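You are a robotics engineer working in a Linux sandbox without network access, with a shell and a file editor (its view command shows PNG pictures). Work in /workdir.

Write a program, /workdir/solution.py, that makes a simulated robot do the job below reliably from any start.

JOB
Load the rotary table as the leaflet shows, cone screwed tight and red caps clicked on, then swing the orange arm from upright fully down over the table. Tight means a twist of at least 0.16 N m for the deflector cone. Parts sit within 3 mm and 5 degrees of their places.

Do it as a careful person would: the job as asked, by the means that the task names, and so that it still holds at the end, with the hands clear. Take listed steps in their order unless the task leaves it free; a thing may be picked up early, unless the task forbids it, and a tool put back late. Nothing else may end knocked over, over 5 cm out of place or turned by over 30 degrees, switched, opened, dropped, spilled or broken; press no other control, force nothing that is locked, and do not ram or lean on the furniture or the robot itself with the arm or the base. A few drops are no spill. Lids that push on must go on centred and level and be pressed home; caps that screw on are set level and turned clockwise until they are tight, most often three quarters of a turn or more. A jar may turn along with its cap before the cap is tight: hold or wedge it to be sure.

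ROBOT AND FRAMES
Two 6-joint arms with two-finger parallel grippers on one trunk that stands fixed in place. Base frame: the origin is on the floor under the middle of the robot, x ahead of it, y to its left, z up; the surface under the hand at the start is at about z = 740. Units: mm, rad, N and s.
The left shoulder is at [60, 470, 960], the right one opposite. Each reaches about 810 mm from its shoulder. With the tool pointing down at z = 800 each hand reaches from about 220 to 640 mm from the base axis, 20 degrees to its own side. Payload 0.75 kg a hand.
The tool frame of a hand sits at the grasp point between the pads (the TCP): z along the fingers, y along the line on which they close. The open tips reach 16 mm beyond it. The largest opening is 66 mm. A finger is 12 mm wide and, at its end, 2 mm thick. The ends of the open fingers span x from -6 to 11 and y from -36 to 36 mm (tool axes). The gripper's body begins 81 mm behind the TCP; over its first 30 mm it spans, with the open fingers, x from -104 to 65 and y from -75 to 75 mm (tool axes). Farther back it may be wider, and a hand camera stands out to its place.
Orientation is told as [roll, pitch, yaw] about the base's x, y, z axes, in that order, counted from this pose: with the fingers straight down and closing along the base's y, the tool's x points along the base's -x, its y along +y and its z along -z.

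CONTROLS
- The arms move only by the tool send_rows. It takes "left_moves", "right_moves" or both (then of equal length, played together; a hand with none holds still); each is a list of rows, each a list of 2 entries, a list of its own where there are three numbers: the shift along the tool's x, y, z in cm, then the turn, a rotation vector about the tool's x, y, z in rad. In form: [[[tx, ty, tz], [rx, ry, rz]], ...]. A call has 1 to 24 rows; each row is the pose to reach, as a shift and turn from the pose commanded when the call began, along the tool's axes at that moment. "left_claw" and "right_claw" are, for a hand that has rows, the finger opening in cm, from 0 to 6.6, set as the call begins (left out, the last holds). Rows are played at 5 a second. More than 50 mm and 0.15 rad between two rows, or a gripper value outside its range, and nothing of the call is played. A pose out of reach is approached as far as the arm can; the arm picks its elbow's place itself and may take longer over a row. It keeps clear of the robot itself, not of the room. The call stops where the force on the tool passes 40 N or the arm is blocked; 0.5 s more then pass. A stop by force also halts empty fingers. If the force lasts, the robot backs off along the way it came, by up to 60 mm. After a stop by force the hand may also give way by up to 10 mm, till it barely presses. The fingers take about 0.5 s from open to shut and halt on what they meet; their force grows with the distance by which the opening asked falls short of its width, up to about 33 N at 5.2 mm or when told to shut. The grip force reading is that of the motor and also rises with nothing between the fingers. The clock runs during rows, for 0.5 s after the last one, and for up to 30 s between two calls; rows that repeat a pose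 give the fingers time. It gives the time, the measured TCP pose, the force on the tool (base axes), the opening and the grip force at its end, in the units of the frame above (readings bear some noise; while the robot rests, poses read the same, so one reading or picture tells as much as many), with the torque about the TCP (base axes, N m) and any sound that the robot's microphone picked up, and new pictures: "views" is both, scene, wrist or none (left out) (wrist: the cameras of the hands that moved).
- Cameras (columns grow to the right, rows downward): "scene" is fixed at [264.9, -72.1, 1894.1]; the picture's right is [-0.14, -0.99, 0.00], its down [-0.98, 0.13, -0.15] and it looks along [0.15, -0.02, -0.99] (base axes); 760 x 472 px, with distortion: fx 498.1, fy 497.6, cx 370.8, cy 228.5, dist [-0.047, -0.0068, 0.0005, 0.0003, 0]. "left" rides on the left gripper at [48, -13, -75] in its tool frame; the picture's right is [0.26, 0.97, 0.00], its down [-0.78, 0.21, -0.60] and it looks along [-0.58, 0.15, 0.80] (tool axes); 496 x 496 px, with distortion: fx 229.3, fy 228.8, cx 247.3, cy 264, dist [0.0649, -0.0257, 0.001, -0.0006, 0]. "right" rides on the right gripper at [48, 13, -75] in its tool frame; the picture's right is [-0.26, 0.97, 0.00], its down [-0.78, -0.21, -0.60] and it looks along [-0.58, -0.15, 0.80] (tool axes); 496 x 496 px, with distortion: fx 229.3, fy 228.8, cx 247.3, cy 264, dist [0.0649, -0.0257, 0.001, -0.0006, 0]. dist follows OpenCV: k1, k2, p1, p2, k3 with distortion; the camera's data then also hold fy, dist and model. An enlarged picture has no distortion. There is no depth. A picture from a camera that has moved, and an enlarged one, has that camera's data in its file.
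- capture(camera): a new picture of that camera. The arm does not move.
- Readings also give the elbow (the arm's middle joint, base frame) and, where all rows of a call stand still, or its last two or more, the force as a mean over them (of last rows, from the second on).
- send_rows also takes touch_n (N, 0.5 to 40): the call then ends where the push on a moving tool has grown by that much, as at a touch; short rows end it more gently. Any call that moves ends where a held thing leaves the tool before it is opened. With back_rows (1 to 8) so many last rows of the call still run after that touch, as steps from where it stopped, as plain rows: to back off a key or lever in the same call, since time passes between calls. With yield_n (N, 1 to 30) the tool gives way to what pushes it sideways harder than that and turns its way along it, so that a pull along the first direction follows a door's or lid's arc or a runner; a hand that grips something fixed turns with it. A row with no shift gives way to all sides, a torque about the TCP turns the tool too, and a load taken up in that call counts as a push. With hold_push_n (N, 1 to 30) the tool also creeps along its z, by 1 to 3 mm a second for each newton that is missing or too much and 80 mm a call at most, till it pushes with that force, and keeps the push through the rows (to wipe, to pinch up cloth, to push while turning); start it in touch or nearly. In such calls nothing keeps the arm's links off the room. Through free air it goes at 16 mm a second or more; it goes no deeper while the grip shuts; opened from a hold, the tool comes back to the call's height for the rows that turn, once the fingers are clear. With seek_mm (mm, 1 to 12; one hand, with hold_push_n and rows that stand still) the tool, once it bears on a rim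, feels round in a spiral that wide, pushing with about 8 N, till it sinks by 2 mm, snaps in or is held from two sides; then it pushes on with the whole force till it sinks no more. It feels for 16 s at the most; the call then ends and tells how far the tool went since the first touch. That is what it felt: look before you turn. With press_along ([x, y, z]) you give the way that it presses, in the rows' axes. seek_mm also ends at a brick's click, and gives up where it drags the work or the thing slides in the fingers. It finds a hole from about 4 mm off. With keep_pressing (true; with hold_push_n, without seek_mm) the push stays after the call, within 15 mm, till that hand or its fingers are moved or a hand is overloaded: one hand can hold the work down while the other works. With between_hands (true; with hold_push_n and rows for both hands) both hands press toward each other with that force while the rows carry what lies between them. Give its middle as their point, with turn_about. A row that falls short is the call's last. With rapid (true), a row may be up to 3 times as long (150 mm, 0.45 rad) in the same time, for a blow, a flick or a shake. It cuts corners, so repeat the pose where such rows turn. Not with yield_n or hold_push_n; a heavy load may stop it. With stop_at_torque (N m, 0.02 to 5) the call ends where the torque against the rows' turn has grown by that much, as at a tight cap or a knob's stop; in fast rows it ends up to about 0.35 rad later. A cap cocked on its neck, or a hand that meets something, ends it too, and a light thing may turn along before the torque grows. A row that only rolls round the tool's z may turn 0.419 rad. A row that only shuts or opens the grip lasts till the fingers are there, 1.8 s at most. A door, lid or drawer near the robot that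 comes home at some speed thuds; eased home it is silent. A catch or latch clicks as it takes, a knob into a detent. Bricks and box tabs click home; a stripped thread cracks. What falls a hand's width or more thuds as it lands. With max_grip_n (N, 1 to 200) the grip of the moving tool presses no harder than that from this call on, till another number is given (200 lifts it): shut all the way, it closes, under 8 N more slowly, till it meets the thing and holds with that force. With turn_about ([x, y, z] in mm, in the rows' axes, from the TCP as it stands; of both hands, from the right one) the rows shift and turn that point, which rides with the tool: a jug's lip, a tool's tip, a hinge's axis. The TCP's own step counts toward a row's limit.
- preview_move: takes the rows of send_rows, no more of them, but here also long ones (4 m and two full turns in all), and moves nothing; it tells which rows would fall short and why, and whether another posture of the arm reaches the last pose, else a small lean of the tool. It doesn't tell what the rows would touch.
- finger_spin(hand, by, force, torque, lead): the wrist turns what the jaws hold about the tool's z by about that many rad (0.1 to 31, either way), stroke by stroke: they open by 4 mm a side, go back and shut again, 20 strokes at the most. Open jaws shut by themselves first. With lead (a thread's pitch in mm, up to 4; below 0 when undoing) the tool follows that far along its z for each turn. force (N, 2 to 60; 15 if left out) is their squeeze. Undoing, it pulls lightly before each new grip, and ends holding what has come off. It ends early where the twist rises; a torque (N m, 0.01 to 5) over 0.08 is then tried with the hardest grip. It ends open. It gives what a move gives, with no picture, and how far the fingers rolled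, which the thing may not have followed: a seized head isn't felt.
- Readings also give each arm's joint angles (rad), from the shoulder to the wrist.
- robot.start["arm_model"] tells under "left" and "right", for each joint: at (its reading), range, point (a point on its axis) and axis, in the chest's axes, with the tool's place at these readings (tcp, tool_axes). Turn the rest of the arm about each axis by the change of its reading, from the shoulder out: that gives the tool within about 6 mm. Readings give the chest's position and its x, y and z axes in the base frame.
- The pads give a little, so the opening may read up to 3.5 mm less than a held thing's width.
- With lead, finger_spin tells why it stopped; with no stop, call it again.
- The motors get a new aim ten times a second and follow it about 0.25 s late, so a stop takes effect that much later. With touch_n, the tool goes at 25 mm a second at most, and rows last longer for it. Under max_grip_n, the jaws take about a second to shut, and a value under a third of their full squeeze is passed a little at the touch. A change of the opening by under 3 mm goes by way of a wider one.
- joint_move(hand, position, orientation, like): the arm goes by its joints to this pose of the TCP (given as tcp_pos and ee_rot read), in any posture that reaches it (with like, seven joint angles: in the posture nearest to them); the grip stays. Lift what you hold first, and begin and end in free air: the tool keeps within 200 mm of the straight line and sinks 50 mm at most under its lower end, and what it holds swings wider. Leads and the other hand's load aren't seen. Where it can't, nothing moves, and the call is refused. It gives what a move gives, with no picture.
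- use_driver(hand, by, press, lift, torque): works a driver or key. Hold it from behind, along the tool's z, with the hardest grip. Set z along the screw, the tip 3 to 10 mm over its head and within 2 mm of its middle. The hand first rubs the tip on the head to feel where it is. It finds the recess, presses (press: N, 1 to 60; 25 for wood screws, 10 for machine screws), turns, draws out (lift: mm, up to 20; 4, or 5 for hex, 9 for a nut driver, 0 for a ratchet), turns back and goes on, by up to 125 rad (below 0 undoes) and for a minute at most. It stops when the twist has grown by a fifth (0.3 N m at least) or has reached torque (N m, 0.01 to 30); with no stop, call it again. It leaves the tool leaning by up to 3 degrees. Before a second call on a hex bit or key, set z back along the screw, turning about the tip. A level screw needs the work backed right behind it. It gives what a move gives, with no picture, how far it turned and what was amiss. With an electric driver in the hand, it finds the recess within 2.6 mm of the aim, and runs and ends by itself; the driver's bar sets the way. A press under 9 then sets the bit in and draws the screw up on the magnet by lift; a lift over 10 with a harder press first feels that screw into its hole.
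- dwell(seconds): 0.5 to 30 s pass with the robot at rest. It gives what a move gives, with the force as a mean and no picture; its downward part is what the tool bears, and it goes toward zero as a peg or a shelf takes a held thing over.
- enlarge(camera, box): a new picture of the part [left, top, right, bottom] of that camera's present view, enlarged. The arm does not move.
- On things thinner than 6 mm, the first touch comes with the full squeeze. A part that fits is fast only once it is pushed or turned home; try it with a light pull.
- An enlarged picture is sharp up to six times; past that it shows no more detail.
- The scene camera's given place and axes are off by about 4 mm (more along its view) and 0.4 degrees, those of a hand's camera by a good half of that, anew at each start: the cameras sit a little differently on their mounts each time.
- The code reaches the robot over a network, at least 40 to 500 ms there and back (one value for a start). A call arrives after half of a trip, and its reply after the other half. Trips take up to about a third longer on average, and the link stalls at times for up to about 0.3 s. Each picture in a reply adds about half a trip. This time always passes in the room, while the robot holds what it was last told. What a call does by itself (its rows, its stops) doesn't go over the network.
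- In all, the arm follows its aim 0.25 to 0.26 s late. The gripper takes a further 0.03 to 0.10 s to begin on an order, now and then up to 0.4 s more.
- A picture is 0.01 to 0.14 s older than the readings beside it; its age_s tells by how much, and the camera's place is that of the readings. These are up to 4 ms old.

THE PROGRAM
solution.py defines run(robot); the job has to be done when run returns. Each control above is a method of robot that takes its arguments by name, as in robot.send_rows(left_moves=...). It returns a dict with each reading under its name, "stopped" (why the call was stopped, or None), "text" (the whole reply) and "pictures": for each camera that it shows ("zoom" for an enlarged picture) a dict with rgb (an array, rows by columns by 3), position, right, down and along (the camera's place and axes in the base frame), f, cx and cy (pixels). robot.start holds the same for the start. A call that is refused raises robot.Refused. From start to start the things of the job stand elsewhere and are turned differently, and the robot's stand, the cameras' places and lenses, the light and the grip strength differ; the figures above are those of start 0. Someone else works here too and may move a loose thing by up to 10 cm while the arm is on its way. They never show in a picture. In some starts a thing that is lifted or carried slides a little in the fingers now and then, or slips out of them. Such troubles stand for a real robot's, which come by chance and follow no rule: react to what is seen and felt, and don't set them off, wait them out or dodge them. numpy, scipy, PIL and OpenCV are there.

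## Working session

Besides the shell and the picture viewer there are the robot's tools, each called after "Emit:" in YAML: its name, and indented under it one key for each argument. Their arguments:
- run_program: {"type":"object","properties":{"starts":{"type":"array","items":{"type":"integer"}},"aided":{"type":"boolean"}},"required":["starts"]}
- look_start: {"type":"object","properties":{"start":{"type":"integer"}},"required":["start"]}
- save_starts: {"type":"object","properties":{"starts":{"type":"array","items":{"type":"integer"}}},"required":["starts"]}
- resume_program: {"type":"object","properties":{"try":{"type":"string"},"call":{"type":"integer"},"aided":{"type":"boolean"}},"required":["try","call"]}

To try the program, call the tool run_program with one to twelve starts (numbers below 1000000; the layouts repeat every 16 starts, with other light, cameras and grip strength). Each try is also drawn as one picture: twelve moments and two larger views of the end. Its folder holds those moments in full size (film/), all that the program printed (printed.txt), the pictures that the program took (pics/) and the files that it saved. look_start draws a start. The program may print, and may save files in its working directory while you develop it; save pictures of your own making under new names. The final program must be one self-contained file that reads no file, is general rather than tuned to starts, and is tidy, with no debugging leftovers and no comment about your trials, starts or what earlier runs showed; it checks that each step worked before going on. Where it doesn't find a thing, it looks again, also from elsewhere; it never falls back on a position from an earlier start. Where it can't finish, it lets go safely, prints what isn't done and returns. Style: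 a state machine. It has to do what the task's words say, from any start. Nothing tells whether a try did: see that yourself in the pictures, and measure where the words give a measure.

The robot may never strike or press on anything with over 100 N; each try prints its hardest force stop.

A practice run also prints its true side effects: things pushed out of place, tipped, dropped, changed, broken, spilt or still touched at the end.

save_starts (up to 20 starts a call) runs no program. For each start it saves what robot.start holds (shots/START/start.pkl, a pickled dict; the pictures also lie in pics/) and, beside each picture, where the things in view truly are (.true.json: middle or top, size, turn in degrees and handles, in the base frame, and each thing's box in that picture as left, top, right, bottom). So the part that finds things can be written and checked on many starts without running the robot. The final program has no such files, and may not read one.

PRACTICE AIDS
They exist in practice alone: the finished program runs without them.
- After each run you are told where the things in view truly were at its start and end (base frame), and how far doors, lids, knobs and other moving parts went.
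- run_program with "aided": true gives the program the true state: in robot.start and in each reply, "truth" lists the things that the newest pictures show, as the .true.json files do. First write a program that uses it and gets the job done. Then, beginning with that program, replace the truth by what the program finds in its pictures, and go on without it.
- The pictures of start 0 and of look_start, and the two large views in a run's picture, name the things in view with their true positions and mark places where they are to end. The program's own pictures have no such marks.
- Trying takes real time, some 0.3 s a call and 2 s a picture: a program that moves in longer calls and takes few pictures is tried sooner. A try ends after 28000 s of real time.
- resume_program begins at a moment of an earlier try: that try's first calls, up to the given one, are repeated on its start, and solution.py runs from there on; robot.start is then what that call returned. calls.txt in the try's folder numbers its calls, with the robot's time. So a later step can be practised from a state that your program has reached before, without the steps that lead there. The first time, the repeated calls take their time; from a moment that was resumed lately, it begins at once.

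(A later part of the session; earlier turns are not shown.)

View /workdir/runs/026_start29/film.png

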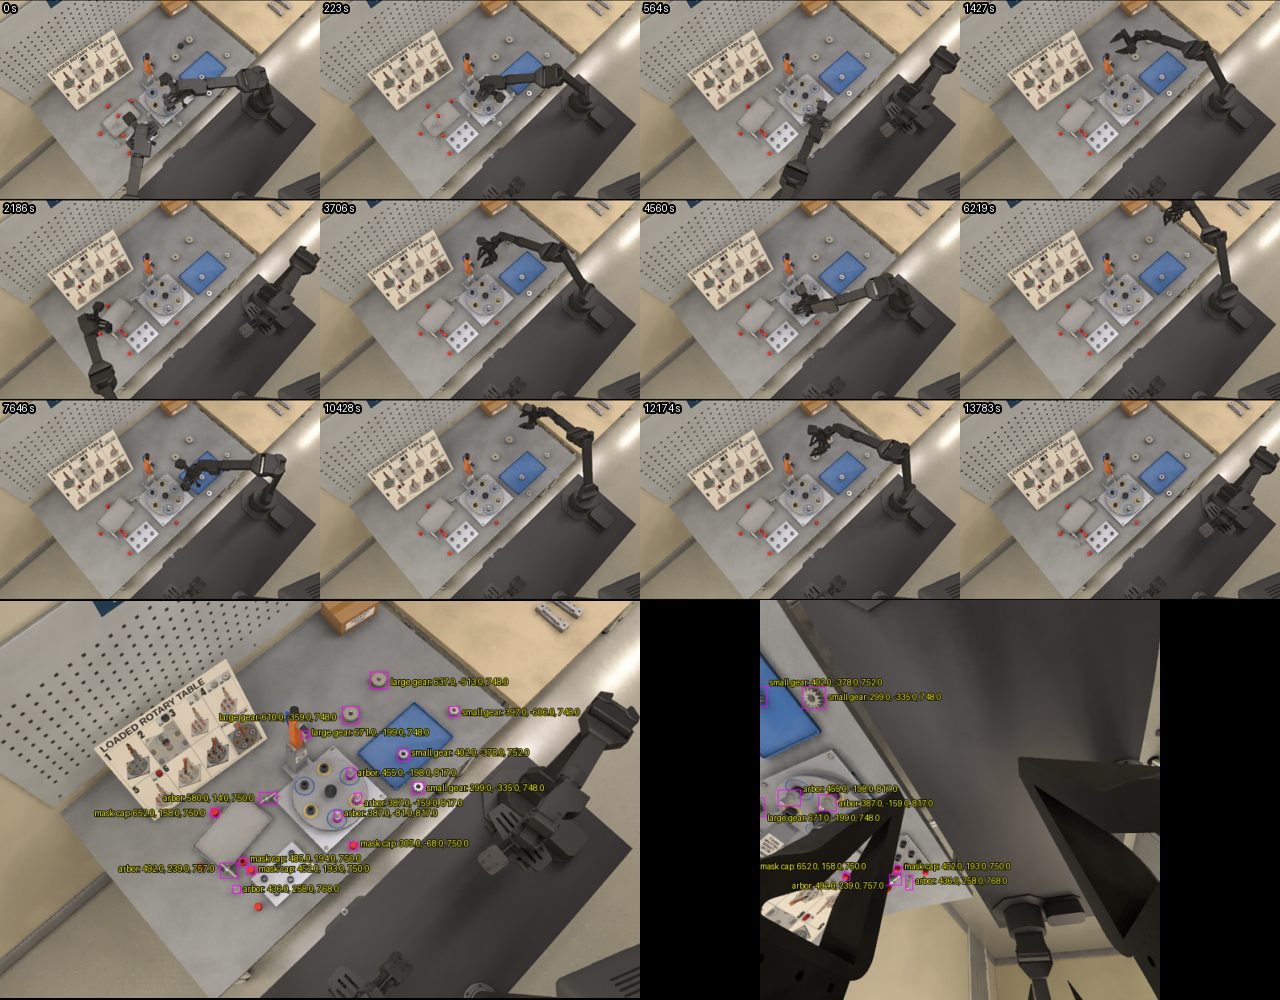

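```bash
cd /workdir; grep -v "^\[[0-9 ]*\]   \(halt\|off\|twist\|sight\|there\|offset\)" runs/026_start29/log.txt | grep -v "CHOOSE\|SWEEP\|  missing \['" | cut -c1-200 | sed -n '125,330p'
```

```text
[262 603]   at [-0.12 -0.66 -1.58]
[264 607] PUSH 
[267 615]   in hand arbor score 0.30 at [130.2  60.8   3.3] moved [0.22 0.34 0.13] turn 0.1 tilt 34.6 zoom 3.0
[268 615]   locate arbor score 0.00 at [148.   80.5 -38.2] moved [-0.98 -4.96 -0.51] turn 6.4 tilt 102.8 zoom 4.3
[268 615]   askew arbor score 0.00 at [147.3  80.4 -38.4] moved [-1.75 -5.05 -0.69] turn 6.7 tilt 104.8 zoom 4.3
[268 615]   push [ 1.13  1.3  -1.05] 1.0 7.36 [-2.79 31.87  0.  ]
[272 622]   at [ 0.1   2.02 -3.04]
[273 626]   at [-2.2  -1.1  -2.43]
[274 628] CARRY 
[276 635] AIM 
[277 635]   in hand arbor score 0.28 at [-20.4 376.4  15. ] moved [-2.13  0.1   1.96] turn 0.3 tilt 0.3 zoom 3.0
[277 635]   in hand arbor score 0.28 at [-20.4 376.4  15. ] moved [-2.13  0.1   1.96] turn 0.3 tilt 0.3 zoom 3.0
[277 635] PLACE 
[282 644] CHECK 
[283 644]   locate arbor score 0.44 at [-20.4 378.2 -20.6] moved [-0.94  0.25  0.1 ] turn 0.1 tilt 0.3 zoom 5.0
[283 644] SURVEY 
[294 649]   cpu 25
[301 705]   cpu 5
[326 792]   cpu 5
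[330 811]   cpu 4
[332 820]   cpu 6
[368 961]   cpu 4
[374 988]   cpu 4
[384 1031]   cpu 6
[410 1138]   cpu 4
[413 1150]   cpu 4
[420 1181]   cpu 91
[420 1181] APPROACH left arbor at [-20. 378. -21.] tilt 0 -> STOP[-21. 378. -49.] cost -7.6 room 27.7 lean 1.00 PUSH arbor [143. 111. -38.] by [ 0. 32.  0.]
[430 1229]   locate arbor score 0.36 at [-20.3 377.4 -20.4] moved [ 0.14 -0.78  0.21] turn 0.3 tilt 0.2 zoom 3.3
[430 1229] PICK 
[433 1235]   at [-1.05 -1.38  0.09]
[435 1239] PUSH 
[449 1257]   in hand arbor score 0.35 at [133.4  85.2   7.6] moved [ 0.05  0.42 -0.13] turn 0.3 tilt 20.3 zoom 3.0
[450 1257]   locate arbor score 0.25 at [140.1 114.7 -37.6] moved [-2.66  3.46  0.09] turn 2.1 tilt 100.8 zoom 1.9
[450 1257]   askew arbor score 0.25 at [140.1 114.7 -37.6] moved [-2.66  3.46  0.09] turn 2.1 tilt 100.8 zoom 1.9
[450 1257]   push [-3.35  3.59  0.09] 1.0 11.72 [ 0.   31.94  0.  ]
[456 1266]   at [ 0.22 -1.92  2.15]
[457 1270]   at [-0.57 -0.67 -1.22]
[458 1272] CARRY 
[470 1288] AIM 
[471 1288]   in hand arbor score 0.26 at [-21.4 379.2  18.8] moved [ 0.03 -0.1   0.04] turn 0.3 tilt 0.5 zoom 3.0
[471 1288]   in hand arbor score 0.26 at [-21.4 379.2  18.8] moved [ 0.03 -0.1   0.04] turn 0.3 tilt 0.5 zoom 3.0
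[471 1288] PLACE 
[476 1297] CHECK 
[477 1297]   locate arbor score 0.40 at [-20.5 378.1 -20.1] moved [-0.02 -0.12  0.54] turn 0.4 tilt 0.1 zoom 3.0
[477 1297] SURVEY 
[495 1310]   cpu 17
[501 1352]   cpu 5
[505 1367]   cpu 4
[556 1565]   cpu 4
[579 1661]   cpu 4
[585 1689]   cpu 4
[588 1703]   cpu 4
[591 1716]   cpu 5
[619 1841]   cpu 4
[626 1871]   cpu 4
[626 1871]   cpu 27
[626 1871] APPROACH left arbor at [125. 134. -38.] tilt 100 -> STOP[ 70. 258. -29.] cost 2.4 room -1.5 lean -2.41 TIGHT
[631 1915]   locate arbor score 0.36 at [123.3 134.5 -38.8] moved [-1.5   0.1  -1.04] turn 1.9 tilt 99.3 zoom 3.4
[631 1915] PICK 
[633 1920] !! pick: stopped in row 6 (left hand): the force on the tool passed its limit at 40 N (the readings are from after the stop); the commanded pose is now the measured one
[633 1920] RECOVER 
[634 1921] SURVEY 
[647 1929]   cpu 18
[649 1959]   cpu 4
[653 1973]   cpu 5
[657 1992]   cpu 4
[672 2042]   cpu 4
[705 2166]   cpu 5
[710 2186]   cpu 4
[713 2202]   cpu 5
[719 2224]   cpu 4
[740 2304]   cpu 5
[743 2320]   cpu 4
[785 2477]   cpu 20
[785 2477] APPROACH left arbor at [123. 135. -39.] tilt 99 -> STOP[ 70. 258. -29.] cost 2.6 room -1.3 lean -2.47 TIGHT
[790 2513]   locate arbor score 0.37 at [123.3 134.4 -38.9] moved [-0.02 -0.12 -0.09] turn 0.1 tilt 99.2 zoom 3.5
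[790 2513] PICK 
[792 2517] !! pick: stopped in row 6 (left hand): the force on the tool passed its limit at 40 N (the readings are from after the stop); the commanded pose is now the measured one
[792 2517] RECOVER 
[793 2518] SURVEY 
[806 2526]   cpu 18
[812 2572]   cpu 4
[866 2768]   cpu 5
[899 2893]   cpu 4
[903 2908]   cpu 5
[903 2908]   missing [] low [('arbor', 0.17, [301.0, 314.0, -38.0]), ('arbor', 0.37, [123.0, 134.0, -39.0]), ('arbor', 0.4, [-20.0, 378.0, -20.0])]
[903 2908]   cpu 18
[903 2908] APPROACH left arbor at [123. 134. -39.] tilt 99 -> STOP[ 70. 258. -29.] cost 2.1 room -0.8 lean -2.44 TIGHT
[905 2934]   locate arbor score 0.37 at [123.2 134.4 -38.9] moved [-0.05 -0.   -0.01] turn 0.0 tilt 99.2 zoom 3.5
[905 2934] PICK 
[908 2940] !! pick: stopped in row 3 (left hand): the force on the tool passed its limit at 40 N (the readings are from after the stop); the commanded pose is now the measured one
[908 2940] RECOVER 
[909 2942] SURVEY 
[922 2949]   cpu 20
[942 3045] !! sweep: the right arm is not where it was sent
[942 3045] RECOVER 
[942 3045] SURVEY 
[954 3052]   cpu 17
[960 3096]   cpu 4
[964 3110]   cpu 4
[990 3201]   cpu 5
[1035 3377]   cpu 4
[1043 3411]   cpu 5
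[1046 3425]   cpu 6
[1076 3555]   cpu 5
[1084 3592]   cpu 27
[1084 3592] APPROACH left arbor at [125. 134. -38.] tilt 100 -> STOP[ 70. 258. -29.] cost 2.2 room -1.0 lean -2.42 TIGHT
[1089 3633]   locate arbor score 0.36 at [123.2 134.4 -38.8] moved [-1.6  -0.02 -1.05] turn 1.9 tilt 99.3 zoom 3.5
[1089 3633]   cpu 26
[1089 3633] APPROACH left arbor at [123. 134. -39.] tilt 99 -> STOP[ 70. 258. -29.] cost 2.0 room -0.8 lean -2.32 TIGHT
[1091 3662]   locate arbor score 0.39 at [123.2 134.2 -38.8] moved [ 0.01 -0.2   0.01] turn 0.1 tilt 99.2 zoom 3.5
[1091 3662] PICK 
[1095 3668] !! pick: stopped in row 3 (left hand): the force on the tool passed its limit at 40 N (the readings are from after the stop); the commanded pose is now the measured one
[1095 3668] RECOVER 
[1096 3669] SURVEY 
[1109 3677]   cpu 17
[1192 3996]   cpu 4
[1202 4035]   cpu 5
[1205 4049]   missing [] low [('arbor', 0.2, [316.0, 369.0, -20.0]), ('arbor', 0.22, [125.0, 134.0, -38.0]), ('arbor', 0.4, [-20.0, 378.0, -20.0])]
[1205 4049]   cpu 25
[1205 4049] APPROACH left arbor at [125. 134. -38.] tilt 100 -> STOP[ 70. 258. -29.] cost 2.3 room -1.1 lean 2.48 TIGHT
[1207 4082]   locate arbor score 0.30 at [124.1 134.  -38.8] moved [-0.5  -0.45 -1.09] turn 2.0 tilt 99.4 zoom 2.8
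[1207 4082]   cpu 26
[1207 4082] APPROACH left arbor at [124. 134. -39.] tilt 99 -> STOP[ 70. 258. -29.] cost 2.5 room -1.2 lean -2.45 TIGHT
[1210 4117]   locate arbor score 0.38 at [123.4 134.4 -38.7] moved [-0.78  0.37  0.11] turn 0.3 tilt 99.3 zoom 3.4
[1210 4117] PICK 
[1213 4123] !! pick: stopped in row 6 (left hand): the force on the tool passed its limit at 40 N (the readings are from after the stop); the commanded pose is now the measured one
[1213 4123] RECOVER 
[1214 4124] SURVEY 
[1227 4132]   cpu 19
[1263 4291]   cpu 5
[1271 4322]   cpu 4
[1287 4386]   cpu 4
[1292 4407]   cpu 5
[1292 4407]   missing [] low [('arbor', 0.24, [34.0, 360.0, -34.0]), ('arbor', 0.38, [123.0, 134.0, -39.0]), ('arbor', 0.4, [-20.0, 378.0, -20.0])]
[1292 4407]   cpu 27
[1292 4407] APPROACH left arbor at [123. 134. -39.] tilt 99 -> STOP[ 42. 230. -29.] cost 2.3 room -1.2 lean -2.47 TIGHT
[1294 4441]   locate arbor score 0.38 at [123.4 134.3 -38.8] moved [-0.01 -0.07 -0.04] turn 0.1 tilt 99.2 zoom 3.4
[1294 4441] PICK 
[1298 4448] !! pick: stopped in row 6 (left hand): the force on the tool passed its limit at 40 N (the readings are from after the stop); the commanded pose is now the measured one
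[1298 4448] RECOVER 
[1299 4450] SURVEY 
[1312 4458]   cpu 22
[1315 4494]   cpu 5
[1323 4527]   cpu 5
[1353 4641]   cpu 4
[1362 4677]   cpu 5
[1370 4712]   cpu 5
[1384 4770]   cpu 5
[1387 4785]   cpu 5
[1395 4820]   cpu 4
[1404 4858]   cpu 4
[1407 4872]   cpu 5
[1418 4918]   cpu 4
[1438 4992]   cpu 4
[1441 5005]   cpu 5
[1444 5021]   missing [] low [('arbor', 0.18, [307.0, 415.0, -37.0]), ('arbor', 0.38, [123.0, 134.0, -39.0]), ('arbor', 0.4, [-20.0, 378.0, -20.0])]
[1444 5021]   cpu 29
[1444 5021] APPROACH left arbor at [123. 134. -39.] tilt 99 -> STOP[ 70. 258. -29.] cost 1.8 room -0.4 lean -2.44 TIGHT
[1446 5055]   locate arbor score 0.37 at [123.4 134.3 -38.7] moved [ 0.07 -0.03  0.02] turn 0.1 tilt 99.2 zoom 3.4
[1446 5055] PICK 
[1449 5060] !! pick: stopped in row 3 (left hand): the force on the tool passed its limit at 42 N (the readings are from after the stop); the commanded pose is now the measured one
[1449 5060] RECOVER 
[1450 5061] SURVEY 
[1462 5068]   cpu 18
[1468 5109]   cpu 5
[1472 5125]   cpu 4
[1492 5198]   cpu 5
[1549 5431]   cpu 5
[1552 5446]   cpu 6
[1582 5568]   cpu 5
[1594 5615]   cpu 5
[1594 5615]   cpu 35
[1594 5615] APPROACH left arbor at [123. 134. -39.] tilt 99 -> STOP[ 70. 258. -29.] cost 2.1 room -0.9 lean -2.41 TIGHT
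[1599 5660]   locate arbor score 0.35 at [123.3 134.5 -38.9] moved [-0.12  0.22 -0.17] turn 0.1 tilt 99.3 zoom 3.4
[1599 5660] PICK 
[1602 5666] !! pick: stopped in row 3 (left hand): the force on the tool passed its limit at 46 N (the readings are from after the stop); the commanded pose is now the measured one
[1602 5666] RECOVER 
[1603 5668] SURVEY 
[1616 5676]   cpu 20
[1617 5708] !! sweep: the right arm is not where it was sent
[1617 5708] RECOVER 
[1617 5708] SURVEY 
[1629 5715]   cpu 22
[1636 5769]   cpu 5
[1641 5790]   cpu 6
[1662 5874]   cpu 4
[1668 5896]   cpu 6
[1673 5917]   cpu 4
[1685 5969]   cpu 4
[1688 5981]   cpu 4
[1693 5999]   cpu 4
[1697 6017]   cpu 5
[1707 6060]   cpu 5
[1713 6086]   cpu 4
[1716 6099]   cpu 5
[1719 6115]   cpu 6
[1737 6190]   cpu 4
[1754 6266]   cpu 4
[1758 6285]   cpu 5
[1758 6285]   cpu 23
[1758 6285] APPROACH left arbor at [125. 134. -38.] tilt 100 -> STOP[ 70. 258. -29.] cost 3.0 room -1.8 lean 2.46 TIGHT
[1762 6325]   locate arbor score 0.35 at [124.  134.  -38.8] moved [-0.76 -0.51 -1.1 ] turn 1.9 tilt 99.2 zoom 3.6
[1762 6325] PICK 
[1764 6330] !! pick: stopped in row 6 (left hand): the force on the tool passed its limit at 43 N (the readings are from after the stop); the commanded pose is now the measured one
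```

```bash
cd /workdir; grep -v "^\[[0-9 ]*\]   \(halt\|off\|twist\|sight\|offset\)" runs/026_start29/log.txt | awk -F'[][ ]' '$2>=222 && $2<=296' | cut -c1-200; ls runs/026_start29/pics | awk -F_ '$1>=190 && $1<=300' | grep png | tr '\n' ' '; sed -n 110,204p src/47_finding.py
```

```text
[222 484] CARRY 
[223 489] AIM 
[224 489]   in hand arbor score 0.48 at [-21.9 380.4  19.2] moved [-1.09  0.19  0.62] turn 2.9 tilt 2.9 zoom 3.0
[224 489] PLACE 
[229 498] CHECK 
[230 498]   locate arbor score 0.46 at [-19.5 377.9 -20.7] moved [-0.03 -0.09 -1.21] turn 0.5 tilt 0.2 zoom 3.5
[230 498] SURVEY 
[241 503]   there cap [368.47 244.86 750.22] 0.59 True
[241 503]   there cap [468.9  204.17 750.27] 0.58 True
[241 503]   there cap [573.86 149.07 754.24] 0.55 True
[241 503]   there cap [565.2  292.35 750.24] 0.53 True
[241 503]   there cap [661.32 156.64 750.23] 0.52 True
[241 503]   there cap [589.67  32.3  750.28] 0.52 True
[241 503]   there small gear [ 307.3  -335.78  748.03] 0.47 True
[241 503]   there small gear [ 410.24 -378.64  752.01] 0.43 True
[241 503]   there large gear [ 618.48 -359.97  748.02] 0.42 True
[241 503]   there arbor [443.78 256.83 767.27] 0.44 True
[241 503]   there small gear [ 405.2  -606.71  747.99] 0.43 True
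[241 503]   there large gear [ 645.32 -513.11  748.03] 0.42 True
[241 503]   there arbor [538.54 199.12 772.51] 0.33 True
[241 503]   cpu 16
[241 503]   missing [] low [('arbor', 0.23, [149.0, 85.0, -38.0]), ('arbor', 0.32, [75.0, 320.0, -15.0]), ('large gear', 0.41, [216.0, -78.0, -40.0])]
[241 503] CHOOSE 
[241 503] APPROACH left cap at [126. 153. -38.] tilt 0 -> STOP[-150.   50.  -48.] cost 14.0 room 2.6 lean 0.70
[243 531]   locate cap score 0.59 at [125.3 153.9 -38. ] moved [-1.11  0.48 -0.25] turn 0.8 tilt 1.0 zoom 4.1
[243 531] PICK 
[246 537]   at [-0.56 -1.32 -0.8 ]
[248 546] CARRY 
[249 552] AIM 
[250 552]   in hand cap score 0.27 at [-152.8   47.7    2.1] moved [-0.91  0.43  0.43] turn 7.3 tilt 7.6 zoom 3.0
[250 552]   in hand cap score 0.50 at [-153.1   47.     1.5] moved [-1.08  0.37  1.39] turn 22.0 tilt 22.3 zoom 3.0
[250 552] CARRY 
[251 555] AIM 
[252 555]   in hand cap score 0.40 at [-151.4   49.5    2. ] moved [0.1  0.   0.14] turn 0.1 tilt 0.4 zoom 3.0
[252 555] PLACE 
[257 564] CHECK 
[258 564]   locate cap score 0.60 at [-150.3   51.1  -37.1] moved [-0.25  1.09  0.63] turn 0.1 tilt 0.1 zoom 5.0
[258 564] CHOOSE 
[258 564]   cpu 91
[258 564] APPROACH left arbor at [-19. 378. -21.] tilt 0 -> STOP[-20. 378. -49.] cost -11.5 room 27.1 lean -0.80 PUSH arbor [149.  85. -38.] by [-3. 32.  0.]
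[260 598]   locate arbor score 0.44 at [-18.4 378.4 -20.5] moved [1.07 0.48 0.21] turn 0.1 tilt 0.3 zoom 5.0
[260 598] PICK 
[262 603]   at [-0.12 -0.66 -1.58]
[264 607] PUSH 
[267 615]   in hand arbor score 0.30 at [130.2  60.8   3.3] moved [0.22 0.34 0.13] turn 0.1 tilt 34.6 zoom 3.0
[268 615]   locate arbor score 0.00 at [148.   80.5 -38.2] moved [-0.98 -4.96 -0.51] turn 6.4 tilt 102.8 zoom 4.3
[268 615]   askew arbor score 0.00 at [147.3  80.4 -38.4] moved [-1.75 -5.05 -0.69] turn 6.7 tilt 104.8 zoom 4.3
[268 615]   push [ 1.13  1.3  -1.05] 1.0 7.36 [-2.79 31.87  0.  ]
[272 622]   at [ 0.1   2.02 -3.04]
[273 626]   at [-2.2  -1.1  -2.43]
[274 628] CARRY 
[276 635] AIM 
[277 635]   in hand arbor score 0.28 at [-20.4 376.4  15. ] moved [-2.13  0.1   1.96] turn 0.3 tilt 0.3 zoom 3.0
[277 635]   in hand arbor score 0.28 at [-20.4 376.4  15. ] moved [-2.13  0.1   1.96] turn 0.3 tilt 0.3 zoom 3.0
[277 635] PLACE 
[282 644] CHECK 
[283 644]   locate arbor score 0.44 at [-20.4 378.2 -20.6] moved [-0.94  0.25  0.1 ] turn 0.1 tilt 0.3 zoom 5.0
[283 644] SURVEY 
[294 649]   there cap [368.47 244.86 750.22] 0.6 True
[294 649]   there cap [468.9  204.17 750.27] -0.13 False
[294 649]   there cap [573.86 149.07 754.24] -0.01 False
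[294 649]   there cap [565.2  292.35 750.24] 0.52 True
[294 649]   there cap [661.32 156.64 750.23] 0.5 True
[294 649]   there cap [313.02 -70.02 750.93] 0.63 True
[294 649]   there small gear [ 307.3  -335.78  748.03] 0.47 True
[294 649]   there small gear [ 410.24 -378.64  752.01] 0.43 True
[294 649]   there large gear [ 618.48 -359.97  748.02] 0.42 True
[294 649]   there arbor [442.84 257.08 767.36] 0.45 True
[294 649]   there small gear [ 405.2  -606.71  747.99] 0.43 True
[294 649]   there large gear [ 645.32 -513.11  748.03] 0.42 True
[294 649]   there arbor [538.54 199.12 772.51] -0.0 True
[294 649]   cpu 25
[294 649]   missing ['arbor'] low [('arbor', 0.23, [143.0, 111.0, -38.0]), ('large gear', 0.41, [216.0, -78.0, -40.0]), ('large gear', 0.42, [182.0, -392.0, -40.0])]
[294 649] CHOOSE 
[294 649] SWEEP 
[296 686]   missing ['arbor'] low [('arbor', 0.23, [143.0, 111.0, -38.0]), ('large gear', 0.41, [216.0, -78.0, -40.0]), ('large gear', 0.42, [182.0, -392.0, -40.0])]
[296 686] CHOOSE 
[296 686] SWEEP 
190_zoom.png 191_zoom.png 192_zoom.png 193_zoom.png 194_zoom.png 195_zoom.png 196_zoom.png 197_zoom.png 198_zoom.png 199_zoom.png 202_zoom.png 208_zoom.png 217_zoom.png 219_zoom.png 230_zoom.png 231_zoom.png 232_zoom.png 233_zoom.png 234_zoom.png 235_zoom.png 236_zoom.png 237_zoom.png 238_zoom.png 239_zoom.png 242_zoom.png 249_zoom.png 250_zoom.png 260_zoom.png 266_zoom.png 268_zoom.png 269_zoom.png 270_zoom.png 271_zoom.png 272_zoom.png 273_zoom.png 274_zoom.png 275_zoom.png 276_zoom.png 278_zoom.png 280_zoom.png 288_zoom.png 290_zoom.png 297_zoom.png 300_zoom.png     placed = view.eye @ fit.placed @ inner
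    return Part(shape, placed, support(view, shape.outline, placed, 0.5, hulls) or 0.0)


def at_rest(placed, height=1.0, tilt=0.01):
    """The sigma for refining a part that rests on a surface."""
    return [4, 4, height, tilt, tilt if abs(placed[2, 2]) > 0.99 else max(tilt, 0.1), 0.2]


def covers(view, hull, part):
    """The share of a part that lies in line with a hull, as seen from the camera."""
    eye = view.eye[:3, 3]
    return hull.hides(eye, eye + 3 * (part.cloud - eye)).mean()


def overlap(view, a, b):
    """Whether two finds cannot both be true."""
    return (covers(view, a.hull, b) > 0.6 or covers(view, b.hull, a) > 0.6
            or (a.hull.distance(b.cloud) < -2).mean() > 0.25)


def shapes_worth_trying(view, shapes, spot, span):
    """The shapes whose colour, and some edges, show near a spot."""
    region = box(*([c - span - 12, c + span + 12] for c in spot[:2]), (spot[2], spot[2] + 30)).corners
    points = apply(inverse(view.eye), region)
    pixels = np.clip(view.pixels(points), 0, view.size).astype(int)
    window = np.s_[pixels[:, 1].min():pixels[:, 1].max(), pixels[:, 0].min():pixels[:, 0].max()]
    free = view.free[window] > 0
    least = 60 * (view.focal[0] / points[:, 2].mean()) ** 2
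    if points[:, 2].min() < 10 or free.sum() < 4 * least:
        return []
    shown = {"red": (view.layer("red")[window][free] > 20).sum() > least,
             "dark": (view.rgb[window][free].max(-1) < 0.6 * np.median(view.rgb[::8, ::8].max(-1))).sum() > 4 * least,
             "steel": (np.linalg.norm(view.slants(1)[window][free], axis=-1) > 0.5).sum() > 0.25 * least}
    return [shape for shape in shapes if shown[shape.colour]]


def search(view, world, shapes, centre, half, fallen):
    """All that looks like one of the shapes, upright or fallen, in a rectangle of the surface that centre lies on."""
    view = world.unexplained(view)
    distance = np.linalg.norm(centre - view.eye[:3, 3])
    span, eye = min(0.05 * distance + 8, 60.0, max(half)), view.eye[:3, 3]
    step = max(1.2, 1.5 * distance / view.focal[0])
    hulls = view.fingers + [hull.moved(inverse(view.eye)) for hull in world.bulk]
    found = []
    for spot in cells(centre, half, span):
        for shape in shapes_worth_trying(view, shapes, spot, span):
            for tilt in shape.tilts[1:] if fallen else shape.tilts[:1]:
                tries = [hit for heading in shape.postures(tilt) for hit in
                         slide(view, lambda e: shape.outline(e, step), shape.resting(tilt, heading, spot), span + 2, 1.0, count=5)]
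                taken = []
                for score, placed in sorted(tries, key=lambda t: -t[0])[:30]:
                    middle = apply(placed, shape.middle)
                    rise = world.floor(middle) - spot[2]
                    if score < 0.7 * LEAST_SCORE or abs(rise) > 12 or len(taken) > 5:
                        continue
                    placed = shifted(placed, (eye - middle) * rise / (eye - middle)[2])
                    if any(gap(placed, other)[0] < 6 for other in taken) or not has_colour(view, shape, placed, hulls):
                        continue
                    taken.append(placed)
                    part = refine(view, shape, placed, at_rest(placed), hulls, 2.0 if tilt == 0 else 3.0)
                    if part.score > LEAST_SCORE and world.has_room_for(part):
                        part.view = view
                        found.append(part)
    return found


def adopt(world, finds, least=LEAST_SCORE):
    """Takes the best finds into the world, as many of each shape as are still missing."""
    for part in sorted(finds, key=lambda part: -part.score):
        refuted = any(other.shape is part.shape and np.linalg.norm(other.middle - part.middle) < 8 for other in world.refuted)
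        if (part.score >= least and part.shape in world.missing() and not refuted
                and not any(overlap(part.view, part, other) for other in world.parts)):
            world.parts.append(part)


def find_parts(world, areas):
    """Seeks the missing parts in areas given as (picture, centre, half): upright ones first, then fallen ones."""
    finds = []
    for fallen, least in ((False, SURE_SCORE), (True, LEAST_SCORE)):
        finds += [part for view, centre, half in areas for part in search(view, world, world.missing(), centre, half, fallen)]
        adopt(world, finds, least)
    return finds


def is_gone(part, views, world):
    """Whether the picture that has a part most in its middle should show it and does not."""
    view = min(views, key=lambda view: np.abs(view.pixels(apply(inverse(view.eye), part.middle)) / view.size - 0.5).max())
    hulls = [hull.moved(inverse(view.eye)) for hull in world.bulk + world.solids(part) if hull.hides(view.eye[:3, 3], part.cloud).any()]
    if support(view, part.shape.outline, part.placed, 0.5, hulls) is None:
        return False
    starts = [part.placed @ pose(about_z(phase)) for phase in part.shape.phases]
    score = max(refine(view, part.shape, placed, at_rest(placed), hulls).score for placed in starts)
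    note("there", part.shape.name, part.middle, score, has_colour(view, part.shape, part.placed, hulls))
    return score < 0.7 * LEAST_SCORE or not has_colour(view, part.shape, part.placed, hulls)
```

```bash
cd /workdir; cat src/70_setup.py src/40_room.py src/55_route.py
```

```text
# ---------------------------------------------------------------- getting to know the workplace

TILE = np.array([90.0, 180.0])  # half the size of the pieces in which the scene camera's picture is searched
SQUARE = 60.0  # half the side of the squares that a hand's camera searches
SIGHTINGS = 6


class Overhead:
    """The scene camera, set right by the rotary table."""

    def __init__(self, link):
        self.link = link
        self.lens = None
        self.eye = None

    def look(self, points, zoom=6.0):
        """An enlarged picture round the given world points."""
        pixels = np.clip(self.lens.pixels(apply(inverse(self.eye), points)), 0, self.lens.size)
        low, high = pixels.min(0), pixels.max(0)
        half = max(((high - low) / self.lens.size).max(), 1 / zoom) * self.lens.size / 2
        middle = np.clip((low + high) / 2, half, self.lens.size - half)
        view = self.link.picture("scene", np.r_[middle - half, middle + half])
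        view.eye = self.eye
        return view

    def find_table(self, others):
        """The pose of the rotary table, which from then on fixes the world's frame. Other pictures may show where to look."""
        self.lens = self.link.picture("scene")
        self.eye = self.lens.eye
        turns = np.radians(np.arange(-28, 29, 4))
        for view in [self.lens, *others]:
            rough = view.eye @ seek_rings(view, [view.eye], np.array([480, -100, DISC_Z]), 450, turns)
            if view is not self.lens:
                rough = self.eye @ seek_rings(self.look(apply(rough, circle(190))), [self.eye], rough[:3, 3], 80, turns)
            fit = fit_edges(self.look(apply(rough, circle(125))), lambda eye: RINGS, inverse(self.eye) @ rough,
                            [20, 20, 12, 0.007, 0.007, 0.1], (14, 9, 6, 4, 3, 2, 2))
            if fit.share > 0.35:
                break
        else:
            raise Trouble("the rotary table was not found")
        seen = self.eye @ fit.placed
        ray = seen[:3, 3] - self.eye[:3, 3]
        table = pose(about_z(np.arctan2(seen[1, 0], seen[0, 0])), seen[:3, 3] + ray * (DISC_Z - seen[2, 3]) / ray[2])
        self.eye = self.lens.eye = table @ inverse(fit.placed)
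        return table

    def find_fixtures(self, world):
        for fixture in FIXTURES:
            placed = find_fixture(self.lens, fixture, world)
            if placed is None:
                placed = find_fixture(self.look(apply(world.table, box((-250, 400), (-600, 600), (-48, 0)).corners)), fixture, world)
            if placed is not None and not fixture.bulk:
                placed = refine_fixture(self.look(apply(placed, fixture.cloud * 1.3)), fixture, placed)
            if placed is not None:
                world.add_fixture(fixture, placed)

    def areas(self, world):
        """Enlarged pictures of the rotary table and the bench round it, as (picture, centre, half)."""
        areas = [(self.look(apply(world.table, circle(135))), world.table[:3, 3], (DISC_RADIUS, DISC_RADIUS))]
        for x, y in product((-130, 50, 230), (-360, 0, 360)):
            centre = apply(world.table, [x, y, BENCH_Z - DISC_Z])
            corners = box(*((-h - 25, h + 25) for h in TILE), (0, 48)).corners + centre
            areas.append((self.look(corners), centre, TILE))
        return areas


def sight_table(arm, world, rough):
    """Looks at the rings from the hand and improves the arm's calibration. True if that worked."""
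    centre = world.table[:3, 3]
    distance = np.linalg.norm(centre - (arm.tool() @ arm.mount())[:3, 3])
    view = arm.look(centre + circle(125 + 0.12 * distance * rough))
    placed = inverse(view.eye) @ world.table
    scale = max(view.focal[0] / distance, 0.8)
    if rough:
        eyes = [shifted(view.eye, rise * UP) @ pose(rot([pitch, 0, roll]))
                for rise, pitch, roll in product((-30, -15, 0, 15, 30), (-0.09, -0.03, 0.03, 0.09), (-0.07, 0, 0.07))]
        turns = rotvec(world.table[:3, :3])[2] + np.radians([-7, -3.5, 0, 3.5, 7])
        placed = fit_edges(view, lambda eye: RINGS, seek_rings(view, eyes, centre, 40 + distance // 16 * 2, turns),
                           [20, 20, 20, 0.1, 0.1, 0.1], scale * np.array([8, 6, 5, 4])).placed
    hulls = view.fingers + [hull.moved(placed) for hull in TABLE_KNOBS + TABLE_BULK[1:]]
    fit = fit_edges(view, lambda eye: RINGS, placed, [10, 10, 10, 0.05, 0.05, 0.05], (4 * scale, 2.5 * scale, 3, 2, 2), hulls)
    good = fit.share > 0.45 and fit.count > 110
    note("sight", arm.side, view, fit, world.table, good)
    if good:
        arm.learn(view.q, world.table, fit)
    return good


def viewpoints(arm, points, obstacles, hulls=(), seed=0):
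    """Postures with room round the hand from which its camera looks at the points, each with the share of them that it sees."""
    centre = points.mean(0)
    outward = np.arctan2(*(centre - SHOULDER[arm.side])[1::-1])
    fingers = [hull.moved(inverse(arm.mount())) for hull in finger_hulls(FULL_OPENING)]
    low, high = [-2.3, 0.1, 0.0, -0.5, -0.4, -0.9], [2.3, 1.1, 1.0, 0.5, 0.4, 0.9]
    for turn, slant, share, lean, roll, twist in np.random.default_rng(seed).uniform(low, high, (6000, 6)):
        distance = 190 + 380 * share * slant ** 2
        axes = hand_axes(outward + turn, slant + lean - 0.3) @ rot([roll, 0, 0]) @ about_z(twist)
        eye = centre - distance * (about_z(outward + turn) @ [np.sin(slant), 0, -np.cos(slant)])
        tool = pose(axes, eye - axes @ arm.mount()[:3, 3])
        q = arm.joints(tool)
        if q is not None and q[4] > 0.3 and joint_room(q) > 0.15:
            local = apply(inverse(tool @ arm.mount()), points)
            seen = arm.lens.inside(arm.lens.pixels(local), 40) & (local[:, 2] > 10)
            seen &= ~np.any([hull.hides(np.zeros(3), local, 2) for hull in fingers] + [hull.hides(eye, points) for hull in hulls], axis=0)
            if seen.mean() > 0.3 and min(obstacles.clearance(arm.side, tool, FULL_OPENING), obstacles.arm_clearance(arm.side, q)) >= 39:
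                yield q, seen.mean()


def search_squares(world, eye):
    """The workplace in squares, as their middles and the points in them to look at; first those that are hidden from the eye."""
    centre, squares = world.table[:3, 3], []
    for middle in cells(apply(world.table, [50, 0, BENCH_Z - DISC_Z]), (270, 540), SQUARE):
        points = np.array([point + 10 * UP for point in cells(middle, (SQUARE, SQUARE), 6.0) if world.floor(point) < DISC_Z])
        points = points[np.all([hull.distance(points) > 8 for hull in world.bulk], axis=0)] if len(points) else points
        if len(points) > 10:
            hidden = np.any([hull.hides(eye, points) for hull in world.bulk], axis=0)
            squares.append((hidden.sum() - np.linalg.norm(middle - centre) / 1000, middle, points[hidden] if hidden.sum() > 4 else points))
    squares += [(4, middle, middle + circle(40, 10)) for middle in cells(centre, (DISC_RADIUS, DISC_RADIUS), SQUARE - 5)]
    return [square[1:] for square in sorted(squares, key=lambda square: -square[0])]


def calibrate(arm, world):
    """Shows the rings to the hand's camera from the postures that tell the most. True if enough were seen."""
    def slopes(q):
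        placed = inverse(arm.tool(q) @ arm.mount()) @ world.table
        noise = np.repeat([0.4, 0.002], 3) * (np.linalg.norm(placed[:3, 3]) / 220) ** 1.5
        errors = [inverse(world.table) @ arm.tool(q, c) @ arm.mount(c) @ placed
                  for c in arm.calibration + np.diag(CALIBRATION_SIGMA) / 100]
        return np.array([np.r_[e[:3, 3], rotvec(e[:3, :3])] / noise * 100 for e in errors]).T

    def worth(choice):
        q, slope = choice
        return np.linalg.slogdet(known + slope.T @ slope)[1] - 0.5 * np.abs(q - arm.q).max()

    obstacles = world.obstacles(floor=BENCH_Z + 95)
    postures = (q for q, share in viewpoints(arm, apply(world.table, SOCKETS), obstacles) if share > 0.8)
    choices = [(q, slopes(q)) for q in islice(postures, 150)]
    known = np.eye(len(CALIBRATION_SIGMA))
    for _ in range(2 * SIGHTINGS):
        if len(arm.sightings) >= SIGHTINGS or not choices:
            break
        choices.sort(key=worth)
        q, slope = choices.pop()
        route = plan_route(arm, obstacles, q, FULL_OPENING, margin=38.0 if len(arm.sightings) < 2 else 24.0)
        if route:
            arm.anchor()
            arm.fly(*route, FULL_OPENING)
            if sight_table(arm, world, len(arm.sightings) < 3):
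                known = known + slope.T @ slope
    return len(arm.sightings) >= 4
# ---------------------------------------------------------------- the hand's body


def finger_hull(*sections):
    return Hull([(x, y, z) for z, xs, ys in sections for x in xs for y in ys])


# One finger, with y counted outward from where its pad is.
FINGER = [finger_hull((16.8, (-3, 8.5), (0, 2.5)), (-10, (-11, 15), (1, 14.5)), (-52, (-28, 29), (4, 27))),
          finger_hull((-52, (-28, 29), (4, 27)), (-62, (-26, 27), (4, 31)), (-77, (-22, 22), (4, 31)))]
# The rail, the motor, the wrist, and the unused camera on its bracket.
BODY = [Hull([(x, s * y, z) for s in (1, -1) for x, y, z in (
            (-21, 76, -76), (21, 76, -76), (-31, 15, -76), (-21, 76, -99), (21, 76, -99), (-40, 12, -99), (33, 18, -99))]),
        box((-42, 17), (-24, 24), (-142, -99)), drum(37, -235, -142),
        Hull([(x, y, z) for y in (-24, 24) for x, z in ((-103, -95), (-115, -121), (-74, -139), (-36, -139), (-60, -110))])]
BODY_MARGIN = 2.0  # the hand's body keeps this much more distance than its fingers
FOREARM_RADIUS = 42.0
# What each hand must keep out of: the robot's platform, its own arm's foot and the other arm where it is parked.
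ROBOT = {side: [box((-250, 180), (-602, 602), (600, 835)), drum(85, 835, 1020).moved(pose(None, SHOULDER[side] * [1, 1, 0])),
                box((-250, 170), (-100 * s, -602 * s), (835, 1500))] for side, s in (("left", 1), ("right", -1))}


def nominal_mount(side):
    """The pose of a hand's camera in its tool frame."""
    s = 1 if side == "left" else -1
    axes = np.array([[0.2557 * s, 0.9668, 0], [-0.776, 0.205 * s, -0.5965], [-0.5765, 0.1526 * s, 0.8027]])
    return pose(rot(rotvec(axes.T)), [47.7, -12.7 * s, -74.6])


HAND = {side: BODY + [box((-9.5, 9.5), (-9.5, 9.5), (-19, 0)).moved(nominal_mount(side))] for side in SHOULDER}
HAND_CORNERS = {side: np.vstack([hull.corners for hull in hulls]) for side, hulls in HAND.items()}


def finger_hulls(opening):
    """Both fingers' hulls in the tool frame."""
    sides = [pose(np.diag([1.0, s, 1.0]), [0, s * opening / 2, 0]) for s in (1, -1)]
    return [hull.moved(t) for t in sides for hull in FINGER]


class Obstacles:
    """Points on the things that a hand must keep clear of; the robot counts too, and all below the floor."""

    def __init__(self, clouds, floor):
        self.points = np.vstack(clouds)
        self.tree = cKDTree(self.points)
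        self.floor = floor

    def near(self, centre, radius):
        offsets = self.points - centre
        return self.points[np.einsum("ij,ij->i", offsets, offsets) < radius ** 2]

    def clearance(self, side, tool, opening, load=None):
        """The hand's distance from the nearest obstacle, up to 40 mm; the more they overlap, the further below 0.

        The fingertips may go down to the floor. load is the hull of a carried thing, in the tool frame.
        """
        corners = apply(tool, HAND_CORNERS[side])
        fingers = FINGER[0].corners + [0, opening / 2, 0]
        fingers = apply(tool, np.vstack([fingers, fingers * [1, -1, 1]] + ([load.corners] if load else [])))
        room = min(40.0, corners[:, 2].min() - self.floor - BODY_MARGIN, 5 + 4 * (fingers[:, 2].min() - self.floor),
                   *(hull.distance(np.vstack([corners, fingers])).min() - 12 for hull in ROBOT[side]))
        points = apply(inverse(tool), self.near(apply(tool, [0, 0, -90]), 180))
        front, back = points[points[:, 2] > -100], points[points[:, 2] < -30]
        folded = np.c_[front[:, 0], np.abs(front[:, 1]) - opening / 2, front[:, 2]]
        gaps = np.concatenate([[room], *(hull.distance(folded) for hull in FINGER), load.distance(front) if load else [],
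                               *(hull.distance(back) - BODY_MARGIN for hull in HAND[side])])
        return gaps.min() if gaps.min() > 0 else -np.linalg.norm(gaps[gaps < 0])

    def arm_clearance(self, side, q):
        _, joints, _ = chain(side, q)
        spine = np.linspace(joints[2], joints[3], 12)
        return min(self.tree.query(spine, distance_upper_bound=120)[0].min(), 120) - FOREARM_RADIUS
# ---------------------------------------------------------------- routes through free air

PARK = {side: solve_joints(side, pose(hand_axes(-1.5 * s), [30, 230 * s, 1100])) for side, s in (("left", 1), ("right", -1))}
DRAWN_IN = np.array([0.0, 0.25, 1.5, 0.0, 1.3, 0.0])  # a posture in which the arm can swing past everything
LEVERAGE = np.array([650.0, 650.0, 450.0, 200.0, 250.0, 110.0])  # how far a joint moves the hand, in mm per rad


class Air:
    """The free space for an arm on its way between two postures; near them it may be as tight as they are."""

    def __init__(self, arm, obstacles, opening, load, ends, margin):
        self.arm, self.obstacles, self.opening, self.load, self.margin = arm, obstacles, opening, load, margin
        self.ends = [(arm.tool(q), self.room(q)) for q in ends]

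    def room(self, q):
        return min(self.obstacles.clearance(self.arm.side, self.arm.tool(q), self.opening, self.load),
                   self.obstacles.arm_clearance(self.arm.side, q + self.arm.calibration[:6]))

    def spare(self, q):
        tool = self.arm.tool(q)
        return self.room(q) - min([self.margin] + [tight - 1.5 + self.margin / 120 * gap(tool, end)[0] for end, tight in self.ends])

    def reach(self, a, b):
        """The share of the straight way between two postures that is free."""
        length, free, share = np.abs(b - a) @ LEVERAGE + 1e-6, 0.0, 0.0
        while free < 1 and (spare := self.spare(a + share * (b - a))) >= 0:
            free, share = share, min(share + max(2 * spare, 10.0) / length, 1.0)
        return free

    def is_free(self, nodes):
        return all(q is not None for q in nodes) and all(self.reach(a, b) == 1 for a, b in zip(nodes, nodes[1:]))


def raised(arm, q, level, pull):
    """The posture with the hand at least at that level and nearer to the shoulder by at least pull."""
    tool = arm.tool(q)
    inward = unit((SHOULDER[arm.side] - tool[:3, 3]) * [1, 1, 0])
    postures = (arm.joints(shifted(tool, max(level - tool[2, 3], 0) * UP + (pull + more) * inward), q) for more in (0, 15, 40, 80))
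    return next((found for found in postures if found is not None), None)


def plain_route(air, start, goal):
    """Up, in, across, out and down, as low and short as is free."""
    near = gap(air.arm.tool(start), air.arm.tool(goal))[0] < 60
    for level, pull in ((0 if near else 860, 0), (890, 0), (900, 80), (950, 0), (950, 170), (1040, 220)):
        nodes = [start] + [raised(air.arm, q, level, p) for q, p in ((start, 0), (start, pull), (goal, pull), (goal, 0))] + [goal]
        if air.is_free(nodes):
            return nodes
    return None


def winding_route(air, start, goal):
    """Grows branching ways from both ends, towards the drawn-in posture, until they meet; then cuts corners."""
    random = np.random.default_rng(0)
    trees = [[[start]], [[goal]]]

    def grow(tree, target):
        way = min(tree, key=lambda way: np.abs(way[-1] - target) @ LEVERAGE)
        share = air.reach(way[-1], target)
        if share > 0:
            tree.append(way + [way[-1] + (1 if share == 1 else 0.7 * share) * (target - way[-1])])
        return share

    for turn in range(600):
        own, other = trees[turn % 2], trees[1 - turn % 2]
        end = own[random.integers(len(own))][-1]
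        hub = DRAWN_IN + end * [1, 0, 0, 0, 0, 1] + random.normal(0, 0.3, 6)
        target = end + random.uniform() ** 2 * (hub - end) + random.normal(0, 1, 6) * random.choice([8, 25, 60]) / LEVERAGE
        if grow(own, np.clip(target, JOINT_LOW + 0.03, JOINT_HIGH - 0.03)) > 0 and grow(other, own[-1][-1]) == 1:
            nodes = trees[0][-1] + trees[1][-1][-2::-1]
            short = [0]
            while short[-1] < len(nodes) - 1:
                here = short[-1]
                short.append(next(k for k in range(len(nodes) - 1, here, -1) if k == here + 1 or air.is_free([nodes[here], nodes[k]])))
            return [nodes[k] for k in short]
    return None


def plan_route(arm, obstacles, goal, opening, load=None, start=None, margin=16.0):
    """Postures that lead to the goal, and the speed that the room allows at each; or None."""
    start = arm.q if start is None else start
    for planner, share in ((plain_route, 1.0), (winding_route, 1.0), (winding_route, 0.5)):
        air = Air(arm, obstacles, opening, load, (start, goal), margin * share)
        nodes = planner(air, start, goal)
        if nodes:
            path = [q for a, b in zip(nodes, nodes[1:]) for q in np.linspace(a, b, int(np.abs(b - a) @ LEVERAGE / 60) + 2)[1:]]
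            return path, np.clip([9 * air.room(q) for q in path], 60, 240)
    return None


def travel(arm, obstacles, goal, opening, load=None, margin=16.0):
    """Takes an arm to a posture through free air. An empty hand opens as told on the way."""
    arm.anchor()
    route = plan_route(arm, obstacles, goal, opening if load else max(opening, arm.width), load, margin=margin)
    if route is None:
        raise Trouble(f"the {arm.side} arm finds no free way")
    arm.fly(*route, None if load else opening)
```

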